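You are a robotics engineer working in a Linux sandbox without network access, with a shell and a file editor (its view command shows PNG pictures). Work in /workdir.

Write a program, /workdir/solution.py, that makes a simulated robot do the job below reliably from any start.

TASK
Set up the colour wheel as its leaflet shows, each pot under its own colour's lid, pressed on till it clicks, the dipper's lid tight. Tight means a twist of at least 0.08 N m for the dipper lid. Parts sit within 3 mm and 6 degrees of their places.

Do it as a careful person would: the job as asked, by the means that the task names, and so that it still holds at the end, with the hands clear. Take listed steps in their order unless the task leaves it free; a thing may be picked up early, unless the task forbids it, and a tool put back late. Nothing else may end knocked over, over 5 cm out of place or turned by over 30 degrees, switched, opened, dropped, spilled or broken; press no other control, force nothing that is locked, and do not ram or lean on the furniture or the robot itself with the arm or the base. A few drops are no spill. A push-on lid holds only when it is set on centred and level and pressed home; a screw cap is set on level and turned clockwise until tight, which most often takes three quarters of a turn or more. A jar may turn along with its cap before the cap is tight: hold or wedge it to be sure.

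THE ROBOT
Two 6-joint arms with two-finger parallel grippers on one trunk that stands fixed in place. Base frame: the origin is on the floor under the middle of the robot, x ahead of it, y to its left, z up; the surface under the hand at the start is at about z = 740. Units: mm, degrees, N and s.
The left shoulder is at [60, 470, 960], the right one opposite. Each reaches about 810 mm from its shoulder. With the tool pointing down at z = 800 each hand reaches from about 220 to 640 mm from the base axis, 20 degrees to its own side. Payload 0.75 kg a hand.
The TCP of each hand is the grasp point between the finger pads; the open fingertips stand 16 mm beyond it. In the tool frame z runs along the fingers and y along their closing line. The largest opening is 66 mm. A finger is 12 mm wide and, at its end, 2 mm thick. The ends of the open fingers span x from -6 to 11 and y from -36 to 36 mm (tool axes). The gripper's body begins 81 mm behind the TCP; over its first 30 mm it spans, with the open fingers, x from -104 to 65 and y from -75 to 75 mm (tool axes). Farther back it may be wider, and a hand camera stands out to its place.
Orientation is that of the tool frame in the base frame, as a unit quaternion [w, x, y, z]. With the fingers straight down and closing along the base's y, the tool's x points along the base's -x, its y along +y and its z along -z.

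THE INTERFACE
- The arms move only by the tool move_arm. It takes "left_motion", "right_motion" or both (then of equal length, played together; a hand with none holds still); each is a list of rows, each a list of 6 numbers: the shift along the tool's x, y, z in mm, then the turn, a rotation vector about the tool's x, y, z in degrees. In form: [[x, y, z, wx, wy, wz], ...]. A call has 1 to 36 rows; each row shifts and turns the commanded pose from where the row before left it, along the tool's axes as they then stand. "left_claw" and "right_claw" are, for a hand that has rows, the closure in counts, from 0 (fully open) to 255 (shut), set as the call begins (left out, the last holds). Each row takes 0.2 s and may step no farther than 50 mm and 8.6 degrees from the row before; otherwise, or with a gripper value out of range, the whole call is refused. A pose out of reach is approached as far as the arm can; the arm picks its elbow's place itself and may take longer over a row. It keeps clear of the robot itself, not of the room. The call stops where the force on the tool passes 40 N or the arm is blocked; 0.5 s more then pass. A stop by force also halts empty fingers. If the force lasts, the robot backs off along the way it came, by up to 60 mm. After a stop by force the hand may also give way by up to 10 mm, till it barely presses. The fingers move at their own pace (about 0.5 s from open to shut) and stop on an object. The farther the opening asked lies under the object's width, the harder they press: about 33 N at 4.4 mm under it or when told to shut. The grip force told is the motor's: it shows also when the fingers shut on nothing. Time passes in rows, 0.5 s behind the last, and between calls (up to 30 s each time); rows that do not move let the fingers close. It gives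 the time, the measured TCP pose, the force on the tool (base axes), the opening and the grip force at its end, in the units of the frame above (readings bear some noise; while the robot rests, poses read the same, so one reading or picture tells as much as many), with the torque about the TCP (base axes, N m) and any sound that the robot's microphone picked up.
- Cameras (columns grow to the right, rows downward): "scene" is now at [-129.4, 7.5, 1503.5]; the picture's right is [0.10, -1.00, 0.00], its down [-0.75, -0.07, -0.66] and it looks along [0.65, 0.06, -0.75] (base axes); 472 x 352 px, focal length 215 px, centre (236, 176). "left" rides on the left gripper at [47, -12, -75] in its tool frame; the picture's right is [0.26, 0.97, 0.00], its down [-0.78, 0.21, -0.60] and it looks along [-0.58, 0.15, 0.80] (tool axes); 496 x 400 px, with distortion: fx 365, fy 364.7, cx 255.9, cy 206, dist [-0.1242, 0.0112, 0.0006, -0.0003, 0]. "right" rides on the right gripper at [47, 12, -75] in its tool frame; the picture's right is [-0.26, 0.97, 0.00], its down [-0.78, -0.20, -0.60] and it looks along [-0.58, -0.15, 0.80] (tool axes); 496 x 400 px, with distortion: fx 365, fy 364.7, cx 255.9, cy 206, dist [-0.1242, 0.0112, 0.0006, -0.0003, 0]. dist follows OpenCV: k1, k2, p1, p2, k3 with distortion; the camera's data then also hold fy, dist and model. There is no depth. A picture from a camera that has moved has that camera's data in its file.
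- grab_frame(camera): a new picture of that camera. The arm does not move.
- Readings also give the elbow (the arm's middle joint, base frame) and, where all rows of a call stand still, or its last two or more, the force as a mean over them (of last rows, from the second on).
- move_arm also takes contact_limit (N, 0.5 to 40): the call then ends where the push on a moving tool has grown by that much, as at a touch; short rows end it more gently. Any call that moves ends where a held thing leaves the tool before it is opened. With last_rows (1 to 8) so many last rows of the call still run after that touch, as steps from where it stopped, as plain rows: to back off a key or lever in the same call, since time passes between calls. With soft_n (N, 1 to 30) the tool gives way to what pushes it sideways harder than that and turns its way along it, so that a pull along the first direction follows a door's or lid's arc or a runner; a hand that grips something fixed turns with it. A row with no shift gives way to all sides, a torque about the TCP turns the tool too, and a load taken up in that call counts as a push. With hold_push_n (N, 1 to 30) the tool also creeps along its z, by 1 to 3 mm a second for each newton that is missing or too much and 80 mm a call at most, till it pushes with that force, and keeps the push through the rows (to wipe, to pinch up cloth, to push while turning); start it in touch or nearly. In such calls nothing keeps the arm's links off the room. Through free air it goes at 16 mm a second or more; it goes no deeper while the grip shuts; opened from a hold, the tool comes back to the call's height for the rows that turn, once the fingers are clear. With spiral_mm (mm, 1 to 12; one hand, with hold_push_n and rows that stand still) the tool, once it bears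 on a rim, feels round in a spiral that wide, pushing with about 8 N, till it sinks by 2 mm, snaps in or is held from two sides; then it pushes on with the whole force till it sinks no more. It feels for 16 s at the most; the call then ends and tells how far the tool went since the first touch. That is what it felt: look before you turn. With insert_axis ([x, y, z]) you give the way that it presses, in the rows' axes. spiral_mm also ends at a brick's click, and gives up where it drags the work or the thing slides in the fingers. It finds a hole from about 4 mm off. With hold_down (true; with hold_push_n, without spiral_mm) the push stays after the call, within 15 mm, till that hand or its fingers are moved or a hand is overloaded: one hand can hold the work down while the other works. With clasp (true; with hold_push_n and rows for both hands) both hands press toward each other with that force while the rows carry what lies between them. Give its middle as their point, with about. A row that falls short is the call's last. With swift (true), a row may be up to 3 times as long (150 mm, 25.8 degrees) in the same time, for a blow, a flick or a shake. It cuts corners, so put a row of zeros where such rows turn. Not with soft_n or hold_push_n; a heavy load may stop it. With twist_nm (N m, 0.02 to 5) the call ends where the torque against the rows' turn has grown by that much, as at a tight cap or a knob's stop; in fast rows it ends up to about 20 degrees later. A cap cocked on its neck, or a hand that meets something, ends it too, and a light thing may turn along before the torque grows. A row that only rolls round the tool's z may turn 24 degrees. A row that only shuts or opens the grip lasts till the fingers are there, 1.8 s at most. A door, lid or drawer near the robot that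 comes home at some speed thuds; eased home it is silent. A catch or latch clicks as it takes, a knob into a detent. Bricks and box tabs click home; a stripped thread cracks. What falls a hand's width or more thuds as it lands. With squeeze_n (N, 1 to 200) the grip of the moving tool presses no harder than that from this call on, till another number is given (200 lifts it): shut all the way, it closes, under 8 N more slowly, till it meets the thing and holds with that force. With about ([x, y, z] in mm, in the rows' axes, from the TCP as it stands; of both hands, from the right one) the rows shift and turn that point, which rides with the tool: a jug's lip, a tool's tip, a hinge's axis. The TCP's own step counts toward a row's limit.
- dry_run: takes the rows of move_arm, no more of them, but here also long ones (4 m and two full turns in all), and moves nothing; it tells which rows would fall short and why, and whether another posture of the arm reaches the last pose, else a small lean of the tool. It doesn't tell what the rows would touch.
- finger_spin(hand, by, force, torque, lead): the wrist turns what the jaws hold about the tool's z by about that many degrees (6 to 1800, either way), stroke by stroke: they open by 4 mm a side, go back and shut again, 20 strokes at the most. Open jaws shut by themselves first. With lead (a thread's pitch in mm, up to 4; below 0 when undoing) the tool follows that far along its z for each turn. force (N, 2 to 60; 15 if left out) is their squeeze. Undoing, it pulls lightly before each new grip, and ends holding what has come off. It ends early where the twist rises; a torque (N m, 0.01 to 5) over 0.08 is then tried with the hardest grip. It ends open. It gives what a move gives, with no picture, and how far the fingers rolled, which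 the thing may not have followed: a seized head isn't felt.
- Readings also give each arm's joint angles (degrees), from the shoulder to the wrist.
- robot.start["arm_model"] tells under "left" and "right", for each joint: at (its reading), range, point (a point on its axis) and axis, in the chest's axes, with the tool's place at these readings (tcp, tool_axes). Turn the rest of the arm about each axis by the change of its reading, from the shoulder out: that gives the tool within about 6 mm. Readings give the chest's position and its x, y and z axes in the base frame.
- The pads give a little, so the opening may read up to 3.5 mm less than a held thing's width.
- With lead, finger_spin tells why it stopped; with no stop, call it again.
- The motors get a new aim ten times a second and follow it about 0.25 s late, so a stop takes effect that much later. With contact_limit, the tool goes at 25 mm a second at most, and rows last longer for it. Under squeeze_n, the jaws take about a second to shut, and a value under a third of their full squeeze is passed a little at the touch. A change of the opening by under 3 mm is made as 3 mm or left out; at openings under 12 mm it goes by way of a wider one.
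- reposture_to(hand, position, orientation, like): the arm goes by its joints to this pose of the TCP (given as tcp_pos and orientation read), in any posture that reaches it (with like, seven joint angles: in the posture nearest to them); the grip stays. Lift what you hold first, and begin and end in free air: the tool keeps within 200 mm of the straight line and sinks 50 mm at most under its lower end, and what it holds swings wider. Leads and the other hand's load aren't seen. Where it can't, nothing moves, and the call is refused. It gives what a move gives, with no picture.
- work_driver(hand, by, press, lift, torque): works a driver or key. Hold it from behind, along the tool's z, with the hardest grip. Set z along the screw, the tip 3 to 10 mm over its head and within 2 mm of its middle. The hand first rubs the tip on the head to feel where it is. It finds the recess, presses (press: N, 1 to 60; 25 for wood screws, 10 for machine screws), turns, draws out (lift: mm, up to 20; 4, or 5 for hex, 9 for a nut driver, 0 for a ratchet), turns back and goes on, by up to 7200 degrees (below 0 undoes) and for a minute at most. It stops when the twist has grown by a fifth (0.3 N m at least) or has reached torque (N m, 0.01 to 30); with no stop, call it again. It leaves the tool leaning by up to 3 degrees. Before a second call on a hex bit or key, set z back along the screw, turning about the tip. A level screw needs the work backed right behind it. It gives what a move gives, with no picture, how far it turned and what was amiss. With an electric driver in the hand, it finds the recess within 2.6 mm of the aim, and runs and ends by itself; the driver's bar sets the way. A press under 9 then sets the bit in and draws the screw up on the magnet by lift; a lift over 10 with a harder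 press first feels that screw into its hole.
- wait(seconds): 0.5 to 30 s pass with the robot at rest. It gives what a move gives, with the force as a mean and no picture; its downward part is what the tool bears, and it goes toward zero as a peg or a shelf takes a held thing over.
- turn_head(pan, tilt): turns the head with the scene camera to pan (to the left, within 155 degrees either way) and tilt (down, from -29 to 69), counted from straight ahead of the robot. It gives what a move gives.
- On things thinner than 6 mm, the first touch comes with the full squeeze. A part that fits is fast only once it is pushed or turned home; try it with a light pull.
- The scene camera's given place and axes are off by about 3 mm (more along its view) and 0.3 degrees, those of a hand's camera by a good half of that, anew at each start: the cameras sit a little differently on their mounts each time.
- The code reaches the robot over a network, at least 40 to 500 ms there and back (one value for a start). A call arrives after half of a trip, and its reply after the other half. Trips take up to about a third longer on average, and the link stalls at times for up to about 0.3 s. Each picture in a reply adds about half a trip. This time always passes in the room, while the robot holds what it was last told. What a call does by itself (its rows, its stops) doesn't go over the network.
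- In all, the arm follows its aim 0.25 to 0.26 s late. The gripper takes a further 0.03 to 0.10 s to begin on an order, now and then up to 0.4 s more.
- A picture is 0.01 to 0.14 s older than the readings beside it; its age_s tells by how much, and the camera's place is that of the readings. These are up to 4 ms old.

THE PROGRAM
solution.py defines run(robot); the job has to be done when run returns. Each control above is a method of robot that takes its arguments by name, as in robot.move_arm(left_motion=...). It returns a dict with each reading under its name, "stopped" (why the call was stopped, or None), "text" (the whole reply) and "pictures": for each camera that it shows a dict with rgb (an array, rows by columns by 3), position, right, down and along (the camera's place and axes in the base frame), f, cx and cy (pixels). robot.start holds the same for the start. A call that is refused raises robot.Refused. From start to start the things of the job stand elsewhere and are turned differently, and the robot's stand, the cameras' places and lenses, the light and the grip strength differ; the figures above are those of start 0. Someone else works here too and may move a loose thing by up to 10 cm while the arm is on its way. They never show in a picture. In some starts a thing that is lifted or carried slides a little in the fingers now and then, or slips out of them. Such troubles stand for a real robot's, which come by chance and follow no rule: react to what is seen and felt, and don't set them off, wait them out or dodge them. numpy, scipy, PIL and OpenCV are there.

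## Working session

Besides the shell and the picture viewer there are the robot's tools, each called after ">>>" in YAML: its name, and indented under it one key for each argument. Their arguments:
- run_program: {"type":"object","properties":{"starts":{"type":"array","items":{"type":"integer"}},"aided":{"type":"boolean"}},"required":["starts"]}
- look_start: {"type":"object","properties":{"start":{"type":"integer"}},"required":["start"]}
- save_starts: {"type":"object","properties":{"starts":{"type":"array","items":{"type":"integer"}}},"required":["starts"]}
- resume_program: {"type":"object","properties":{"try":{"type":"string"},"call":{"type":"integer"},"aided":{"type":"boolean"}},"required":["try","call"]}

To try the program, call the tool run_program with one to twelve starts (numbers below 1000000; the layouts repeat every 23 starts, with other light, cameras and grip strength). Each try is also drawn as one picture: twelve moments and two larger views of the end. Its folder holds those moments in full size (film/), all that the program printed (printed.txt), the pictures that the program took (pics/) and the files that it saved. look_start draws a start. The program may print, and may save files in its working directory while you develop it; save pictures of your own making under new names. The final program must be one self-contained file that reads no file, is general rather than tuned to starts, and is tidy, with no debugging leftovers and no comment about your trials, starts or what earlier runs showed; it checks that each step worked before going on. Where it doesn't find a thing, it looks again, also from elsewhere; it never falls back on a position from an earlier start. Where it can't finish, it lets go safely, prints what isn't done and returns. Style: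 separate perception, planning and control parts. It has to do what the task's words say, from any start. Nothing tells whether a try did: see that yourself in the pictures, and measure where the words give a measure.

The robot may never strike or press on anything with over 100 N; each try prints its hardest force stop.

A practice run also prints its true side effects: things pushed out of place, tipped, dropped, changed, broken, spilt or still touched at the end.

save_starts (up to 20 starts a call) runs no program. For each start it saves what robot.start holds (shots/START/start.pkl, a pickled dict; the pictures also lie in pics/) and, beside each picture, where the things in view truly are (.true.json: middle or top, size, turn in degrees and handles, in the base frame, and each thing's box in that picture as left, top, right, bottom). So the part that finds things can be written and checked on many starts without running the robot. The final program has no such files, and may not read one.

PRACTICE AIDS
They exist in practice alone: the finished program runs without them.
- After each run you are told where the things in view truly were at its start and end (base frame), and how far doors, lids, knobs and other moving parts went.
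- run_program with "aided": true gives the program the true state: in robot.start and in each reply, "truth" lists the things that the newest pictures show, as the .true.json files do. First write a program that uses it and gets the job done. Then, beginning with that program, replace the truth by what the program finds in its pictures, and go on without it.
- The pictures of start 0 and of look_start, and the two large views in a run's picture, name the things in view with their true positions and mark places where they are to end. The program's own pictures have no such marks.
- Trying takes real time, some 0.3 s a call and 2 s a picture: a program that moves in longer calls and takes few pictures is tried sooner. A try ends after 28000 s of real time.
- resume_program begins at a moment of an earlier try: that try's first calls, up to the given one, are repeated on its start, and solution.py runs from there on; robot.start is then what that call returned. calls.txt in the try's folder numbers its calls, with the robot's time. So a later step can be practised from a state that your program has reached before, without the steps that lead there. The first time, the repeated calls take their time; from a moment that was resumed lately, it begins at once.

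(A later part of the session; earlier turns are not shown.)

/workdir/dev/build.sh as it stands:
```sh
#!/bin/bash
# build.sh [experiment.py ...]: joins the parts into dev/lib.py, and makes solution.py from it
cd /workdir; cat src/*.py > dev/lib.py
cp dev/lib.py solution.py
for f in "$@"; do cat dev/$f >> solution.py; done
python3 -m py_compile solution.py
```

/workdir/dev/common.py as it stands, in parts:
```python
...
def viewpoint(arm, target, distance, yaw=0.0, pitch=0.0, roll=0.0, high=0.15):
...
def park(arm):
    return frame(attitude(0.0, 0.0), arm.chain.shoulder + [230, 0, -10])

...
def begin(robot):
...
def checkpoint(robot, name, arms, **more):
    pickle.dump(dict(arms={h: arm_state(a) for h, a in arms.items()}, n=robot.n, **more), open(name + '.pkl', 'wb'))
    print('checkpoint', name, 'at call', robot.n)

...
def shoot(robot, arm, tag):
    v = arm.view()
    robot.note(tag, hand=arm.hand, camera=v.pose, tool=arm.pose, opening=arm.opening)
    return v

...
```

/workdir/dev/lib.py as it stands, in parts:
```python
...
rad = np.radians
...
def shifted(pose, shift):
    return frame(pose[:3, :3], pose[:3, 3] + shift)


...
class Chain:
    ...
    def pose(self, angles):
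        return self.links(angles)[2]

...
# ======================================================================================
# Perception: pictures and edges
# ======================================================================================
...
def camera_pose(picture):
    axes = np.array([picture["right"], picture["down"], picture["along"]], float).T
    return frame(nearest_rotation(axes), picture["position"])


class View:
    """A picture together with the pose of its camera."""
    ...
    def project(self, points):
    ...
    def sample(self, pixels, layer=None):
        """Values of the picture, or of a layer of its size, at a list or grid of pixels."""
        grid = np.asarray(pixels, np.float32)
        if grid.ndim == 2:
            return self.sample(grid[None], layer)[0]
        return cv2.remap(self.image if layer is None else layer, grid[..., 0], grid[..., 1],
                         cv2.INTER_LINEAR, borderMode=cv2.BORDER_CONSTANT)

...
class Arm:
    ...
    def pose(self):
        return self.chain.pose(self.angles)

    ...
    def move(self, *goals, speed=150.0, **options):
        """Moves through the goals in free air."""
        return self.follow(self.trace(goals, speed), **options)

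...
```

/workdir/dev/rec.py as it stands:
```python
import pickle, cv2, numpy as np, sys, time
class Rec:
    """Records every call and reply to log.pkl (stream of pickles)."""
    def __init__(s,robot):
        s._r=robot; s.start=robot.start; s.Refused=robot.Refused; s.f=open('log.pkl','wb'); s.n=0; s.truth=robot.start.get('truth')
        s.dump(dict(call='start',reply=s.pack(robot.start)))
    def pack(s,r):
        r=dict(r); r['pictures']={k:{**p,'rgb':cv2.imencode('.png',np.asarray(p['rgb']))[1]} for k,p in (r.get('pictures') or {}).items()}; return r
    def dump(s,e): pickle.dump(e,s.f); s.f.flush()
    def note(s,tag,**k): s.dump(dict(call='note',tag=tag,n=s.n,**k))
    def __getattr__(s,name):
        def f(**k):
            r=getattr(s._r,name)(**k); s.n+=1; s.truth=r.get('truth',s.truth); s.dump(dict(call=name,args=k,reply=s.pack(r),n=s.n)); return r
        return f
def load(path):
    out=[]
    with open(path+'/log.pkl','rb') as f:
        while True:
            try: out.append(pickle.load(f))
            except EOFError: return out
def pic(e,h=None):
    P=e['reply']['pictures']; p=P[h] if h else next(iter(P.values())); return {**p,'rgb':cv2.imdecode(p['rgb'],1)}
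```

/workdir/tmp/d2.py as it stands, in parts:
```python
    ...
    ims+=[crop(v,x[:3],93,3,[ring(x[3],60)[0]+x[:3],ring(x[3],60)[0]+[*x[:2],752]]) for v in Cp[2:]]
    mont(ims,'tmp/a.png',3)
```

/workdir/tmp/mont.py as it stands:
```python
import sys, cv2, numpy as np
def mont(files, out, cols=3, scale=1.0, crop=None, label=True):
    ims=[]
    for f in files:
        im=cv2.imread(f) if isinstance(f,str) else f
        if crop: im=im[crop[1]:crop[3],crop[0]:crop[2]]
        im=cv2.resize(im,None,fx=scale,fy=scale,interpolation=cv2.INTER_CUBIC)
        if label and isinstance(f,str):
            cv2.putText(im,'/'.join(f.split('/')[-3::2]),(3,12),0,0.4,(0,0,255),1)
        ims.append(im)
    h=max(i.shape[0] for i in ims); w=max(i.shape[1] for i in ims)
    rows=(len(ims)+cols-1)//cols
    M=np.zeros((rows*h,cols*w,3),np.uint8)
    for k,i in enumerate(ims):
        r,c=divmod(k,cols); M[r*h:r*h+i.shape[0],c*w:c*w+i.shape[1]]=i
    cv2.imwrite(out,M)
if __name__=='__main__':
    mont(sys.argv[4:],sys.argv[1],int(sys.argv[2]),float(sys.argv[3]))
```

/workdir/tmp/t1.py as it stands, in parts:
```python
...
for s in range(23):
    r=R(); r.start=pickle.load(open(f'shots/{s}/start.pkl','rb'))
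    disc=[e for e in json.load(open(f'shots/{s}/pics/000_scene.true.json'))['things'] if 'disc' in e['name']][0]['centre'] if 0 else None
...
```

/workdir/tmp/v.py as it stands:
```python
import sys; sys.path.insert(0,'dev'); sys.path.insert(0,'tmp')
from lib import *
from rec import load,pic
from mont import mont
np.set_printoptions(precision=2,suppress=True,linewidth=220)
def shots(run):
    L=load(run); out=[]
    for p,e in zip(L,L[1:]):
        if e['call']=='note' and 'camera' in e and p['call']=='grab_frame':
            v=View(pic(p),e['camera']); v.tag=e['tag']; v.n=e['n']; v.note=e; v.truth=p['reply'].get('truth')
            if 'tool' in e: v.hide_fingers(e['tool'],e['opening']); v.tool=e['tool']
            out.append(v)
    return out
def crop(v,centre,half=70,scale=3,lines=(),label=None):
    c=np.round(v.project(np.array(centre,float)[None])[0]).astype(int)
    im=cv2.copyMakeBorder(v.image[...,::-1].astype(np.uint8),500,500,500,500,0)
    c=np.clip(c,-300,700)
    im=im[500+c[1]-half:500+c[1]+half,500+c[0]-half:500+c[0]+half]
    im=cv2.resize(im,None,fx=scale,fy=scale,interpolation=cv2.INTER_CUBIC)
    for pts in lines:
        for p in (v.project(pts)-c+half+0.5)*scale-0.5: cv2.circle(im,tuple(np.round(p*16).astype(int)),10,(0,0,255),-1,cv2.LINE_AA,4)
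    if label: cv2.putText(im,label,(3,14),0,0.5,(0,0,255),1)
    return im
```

```bash
cd /workdir; cut -c1-330 runs/013_start0/printed.txt | head -20; ls runs/013_start0
```

```text
stroke 0 cap [-0.25  0.23  8.85] [0.01 0.   1.  ] 46 wheel [510.22  60.37 768.55] 0.3
  | 10:0.06 z-0.1 F[ 2 -1 12] | 20:0.05 z-0.3 F[ 3 -2 11] | 30:0.11 z-0.4 F[ 0  0 12] | 40:0.08 z-0.5 F[ 2 -2 11] | 50:0.06 z-0.5 F[ 0 -1 11] | 60:0.06 z-0.3 F[-4  4  5] | 70:0.02 z-0.4 F[-4  3  6] | 80:0.07 z-0.5 F[-5  3  6] 
stroke 1 cap [-0.27  0.11  8.05] [0.02 0.   1.  ] 46 wheel [510.08  60.31 768.46] 0.35
  | 10:0.05 z-0.8 F[0 0 9] | 20:0.06 z-0.8 F[ 2 -3 10] | 30:0.07 z-0.8 F[ 2 -2 10] | 40:0.04 z-1.0 F[ 0 -1 11] | 50:0.04 z-1.1 F[-5  4  5] | 60:0.07 z-1.1 F[-5  5  7] | 70:0.07 z-1.2 F[-6  5  5] | 80:0.08 z-1.5 F[-4  3  6] 
stroke 2 cap [0.46 0.11 7.55] [0.02 0.   1.  ] 43 wheel [510.47  60.12 768.52] 0.32
  | 10:0.06 z-0.3 F[ 2 -2 11] | 20:0.06 z-0.5 F[ 1 -2 12] | 30:0.07 z-0.7 F[ 1 -2 11] | 40:0.08 z-0.8 F[ 2 -1 11] | 50:0.04 z-0.8 F[-4  3  6] | 60:0.04 z-0.7 F[-6  3  6] | 70:0.07 z-0.9 F[-5  2  7] | 80:0.08 z-1.1 F[-6  4  7] 
stroke 3 cap [ 0.51 -0.37  6.89] [0.01 0.   1.  ] 43 wheel [510.47  59.58 768.53] 0.35
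  | 10:0.04 z-0.7 F[ 4 -3 11] | 20:0.06 z-0.8 F[ 3 -3 10] | 30:0.04 z-0.8 F[ 2 -3 10] | 40:0.05 z-0.9 F[-1  0  8] | 50:0.05 z-0.8 F[-4  3  5] | 60:0.06 z-0.9 F[-4  2  5] | 70:0.02 z-1.1 F[-4  3  6] | 80:0.03 z-1.2 F[-5  3  6] 
stroke 4 cap [ 0.04 -0.08  6.29] [0.02 0.   1.  ] 43 wheel [510.48  59.76 768.56] 0.37
  | 9:0.07 z-0.3 F[ 2 -2 11] | 20:0.03 z-0.4 F[ 1 -1 12] | 30:0.04 z-0.3 F[ 2 -2 11] | 40:0.04 z-0.4 F[ 1 -1 10] | 50:0.06 z-0.5 F[-2  2  6] | 60:0.06 z-0.5 F[-5  2  6] | 70:0.06 z-0.6 F[-4  2  6] | 80:0.06 z-0.7 F[-6  5  7] 
stroke 5 cap [0.42 0.06 5.71] [0.02 0.   1.  ] 44 wheel [510.77  59.77 768.56] 0.35
  | 9:0.12 z-2.1 F[ 3 -4 10] | 20:0.08 z-2.2 F[ 3 -3 10] | 30:0.06 z-2.1 F[ 1 -2 10] | 40:0.09 z-2.2 F[ 3 -3  9] | 50:0.05 z-2.2 F[-2  0  5] | 60:0.03 z-2.3 F[-1  2  6] | 70:0.05 z-2.4 F[-5  3  6] | 80:0.08 z-2.3 F[-5  3  6] 
stroke 6 cap [ 0.27 -0.15  5.19] [0.02 0.   1.  ] 45 wheel [510.66  59.91 768.64] 0.31
  | 10:0.07 z-0.5 F[ 4 -3 10] | 19:0.07 z-0.6 F[ 3 -1 10] | 30:0.05 z-0.7 F[ 2 -2 11] | 40:0.13 z-0.8 F[ 3 -3 10] | 50:0.15 z-0.8 F[-3  1  5] | 60:0.19 z-1.2 F[-5  4  7] | 69:0.65 z-1.9 F[-6  3  7] 
stroke 7 cap [ 0.27 -0.23  4.52] [0.02 0.   1.  ] 46 wheel [510.7   59.71 768.51] 0.29
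[{'name': 'colour wheel disc', 'centre': [511.0, 59.0, 760.0], 'size': [202.0, 202.0, 17.0], 'yaw': -90.0, 'tilt': 0, 'foot_top_z': [752.0, 769.0]}, {'name': 'yellow paint pot', 'centre': [450.0, 260.0, 769.0], 'size': [30.0, 30.0, 34.0], 'yaw': -123.0, 'tilt': 0, 'foot_top_z': [752.0, 786.0]}, {'name': 'orange paint pot', 'cent
calls.txt
film
film.png
log.pkl
pics
printed.txt
solution.py
```

```bash
cd /workdir && cat > tmp/s1.py <<'EOF'
from v import *
import pickle,json
ims=[]
for s in range(23):
    st=pickle.load(open(f'shots/{s}/start.pkl','rb')); p=st['pictures']['scene']; v=View(p,camera_pose(p))
    x,y=np.meshgrid(np.arange(1100,100,-3.),np.arange(700,-700,-3.),indexing='ij')
    g=np.stack([x,y,np.full_like(x,745)],-1)
    im=v.sample(v.project(g))[...,::-1].astype(np.uint8).copy()
    for X in (200,400,700): cv2.line(im,(0,int((1100-X)/3)),(10,int((1100-X)/3)),(0,0,255),1)
    cv2.putText(im,str(s),(3,14),0,0.5,(0,0,255),1)
    ims.append(im)
mont(ims,'tmp/a.png',4)
EOF
python3 tmp/s1.py
```

```text
(no output)
```

View /workdir/tmp/a.png

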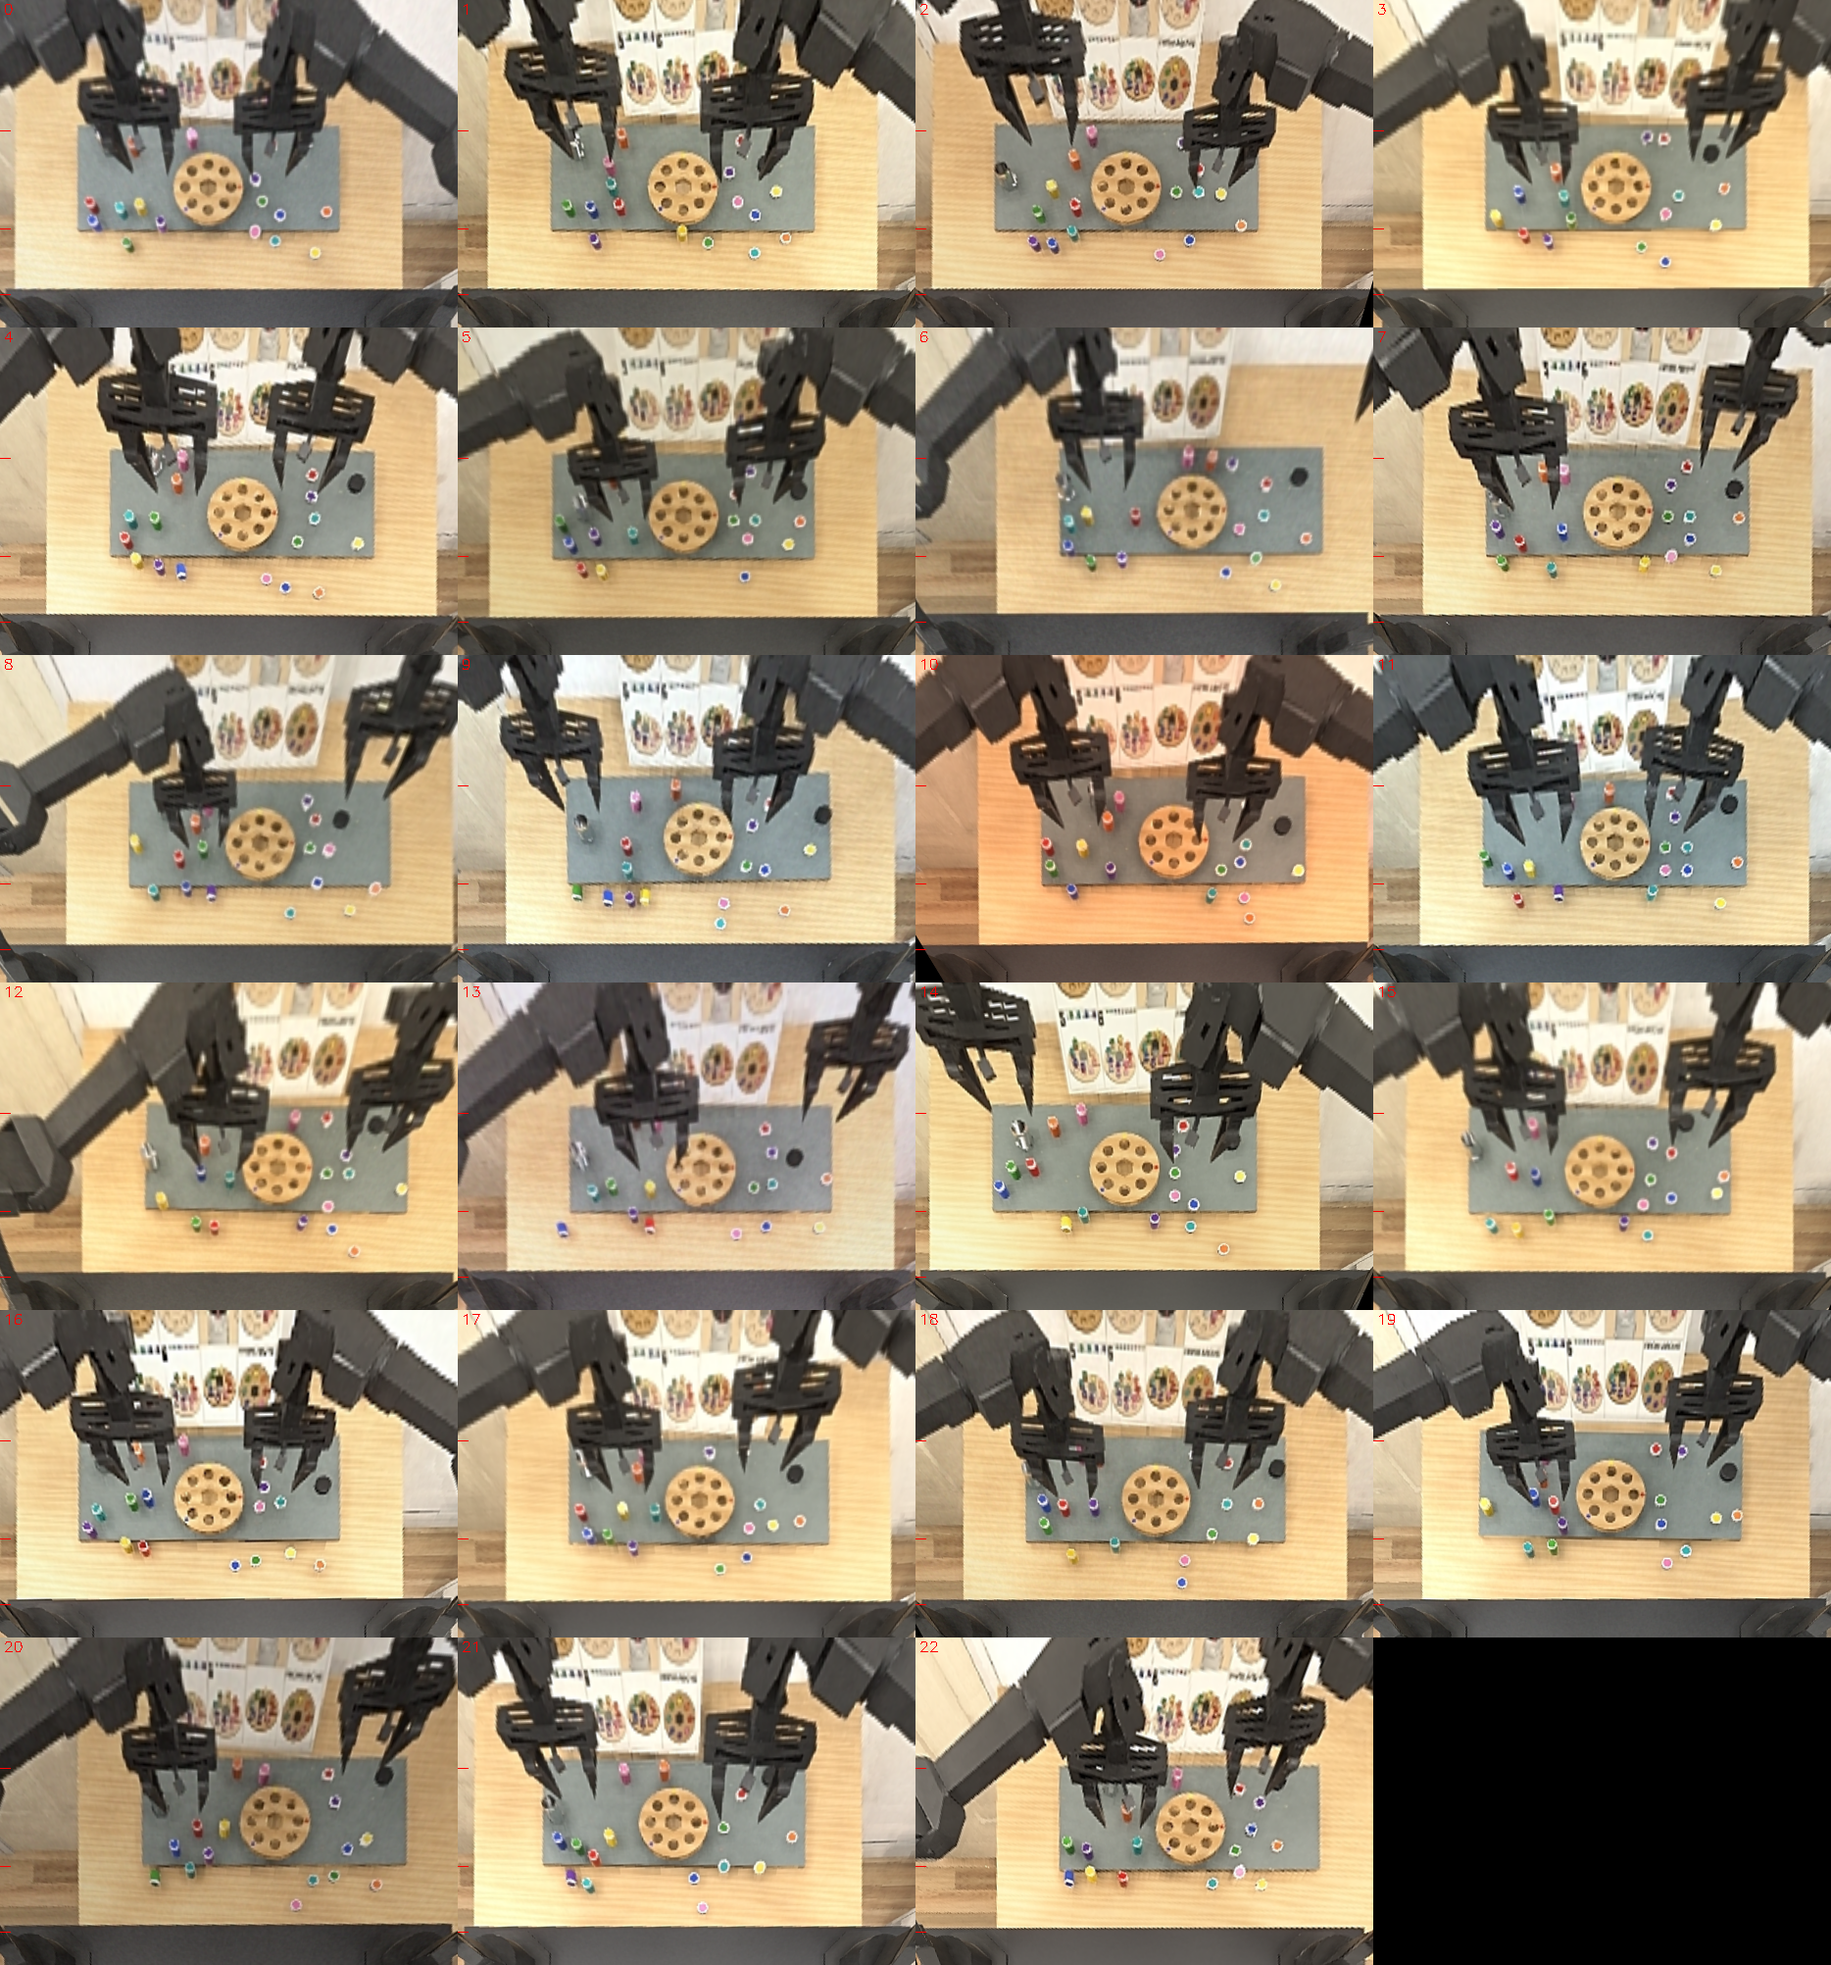

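```bash
cd /workdir && cat > tmp/d3.py <<'EOF'
from v import *
V=shots('runs/009_start0')
ims=[]
for i in (4,9,14,19):
    v=V[i]; im=v.image[...,::-1].astype(np.uint8).copy(); im=cv2.resize(im,None,fx=1.8,fy=1.8)
    def line(a,b,c):
        p=(v.project(np.linspace(a,b,40))+.5)*1.8
        for q in p: cv2.circle(im,tuple(q.astype(int)),1,c,-1)
    for x in (700,720,740): line([x,-400,740],[x,500,740],(0,0,255))
    for y in (-340,460): line([390,y,752],[710,y,752],(255,0,0))
    for y in (-110,230):
        for lean in (0,15,30): line([725,y,740],[725+220*np.tan(rad(lean)),y,960],(0,160,0))
    ims.append(im)
mont(ims,'tmp/a.png',2)
EOF
python3 tmp/d3.py
```

```text
(no output)
```

View /workdir/tmp/a.png

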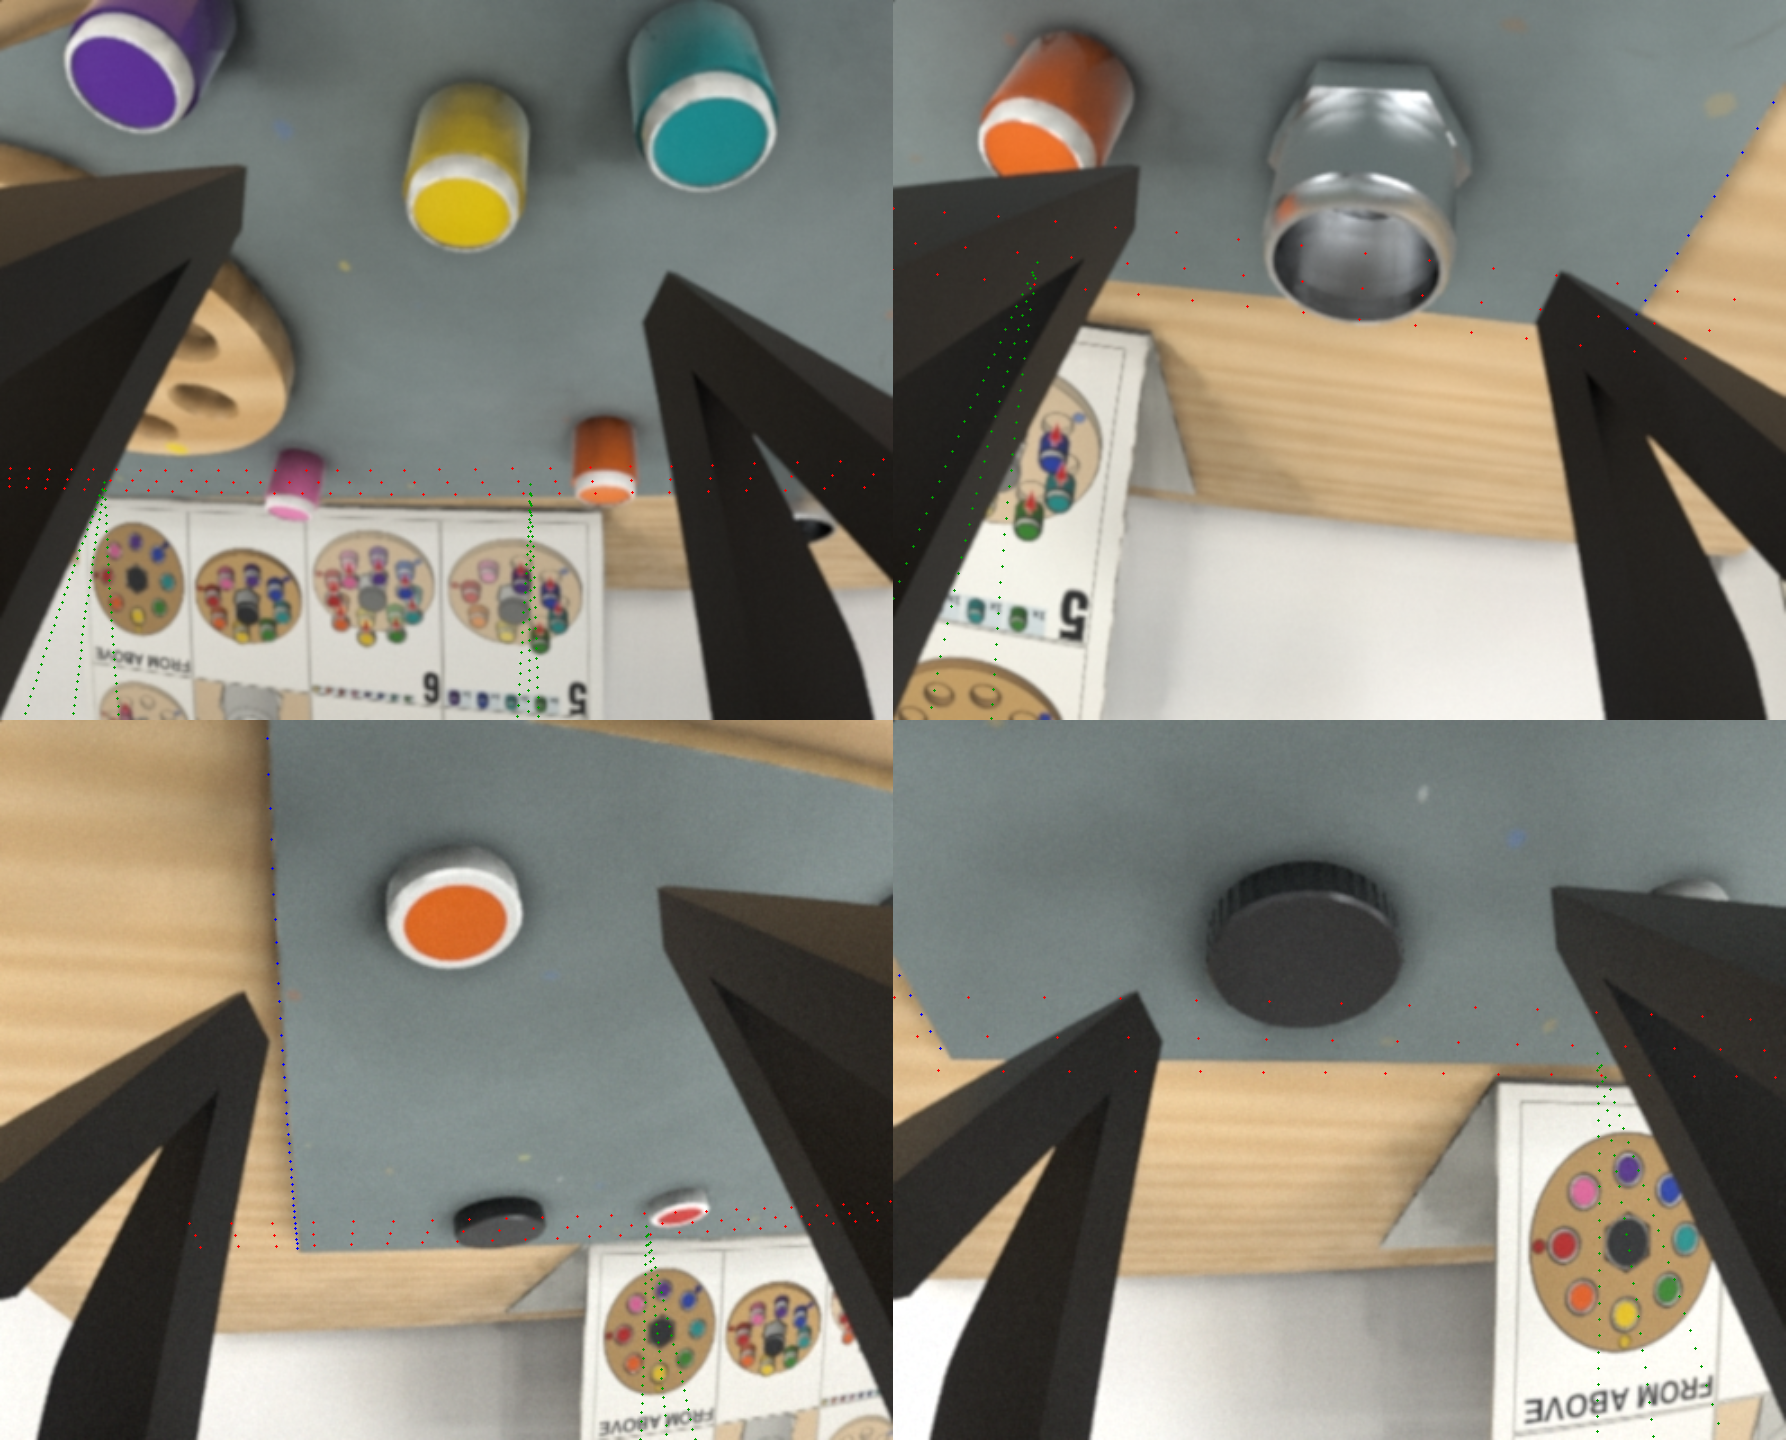

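```bash
cd /workdir && cat > dev/x_data.py <<'EOF'

def run(robot):
    robot = Rec(robot)
    t0 = time.time()
    arms, wheel = begin(robot)
    checkpoint(robot, 'cal', arms, wheel=wheel)
    robot.grab_frame(camera="scene"); robot.note('scene')
    known = {}
    def gather():
        for e in robot.truth: known[e['name']] = e
    gather()
    for h, a in arms.items():
        s = a.side
        ys = [wheel[1, 3] + d for d in (-340, -170, 0, 170, 340)]
        ys = sorted([y for y in ys if (y > 0) == (s > 0)], key=lambda y: -s * y)
        for i, y in enumerate(ys):
            for x in (330, 480, 630)[::1 if i % 2 == 0 else -1]:
                g = viewpoint(a, np.array([x, y, 760.]), 290, 0, rad(-24), high=0.2)
                a.move(g, speed=250.); shoot(robot, a, 'survey'); gather()
        things = [e for e in known.values() if 'disc' not in e['name'] and (e['centre'][1] > 0) == (s > 0)]
        things.sort(key=lambda e: s * e['centre'][1])
        for k, e in enumerate(things):
            p = np.array([*e['centre'][:2], e['foot_top_z'][1]])
            for yaw in ((0, 35) if 'dipper' in e['name'] else (0,)):
                g = viewpoint(a, p, 150, rad(yaw), rad((0, 15, 28)[k % 3] * (yaw == 0)), high=0.25)
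                g[2, 3] = max(g[2, 3], 838)
                if a.pose[2, 3] > 880: a.move(shifted(g, [0, 0, 50]), speed=250.)
                a.move(g, speed=200.); shoot(robot, a, 'close ' + e['name'])
        a.move(shifted(a.pose, [0, 0, 50]), park(a), speed=250.)
    print('wall', time.time() - t0, sorted(known))
EOF
dev/build.sh common.py x_data.py
```

```text
(no output)
```

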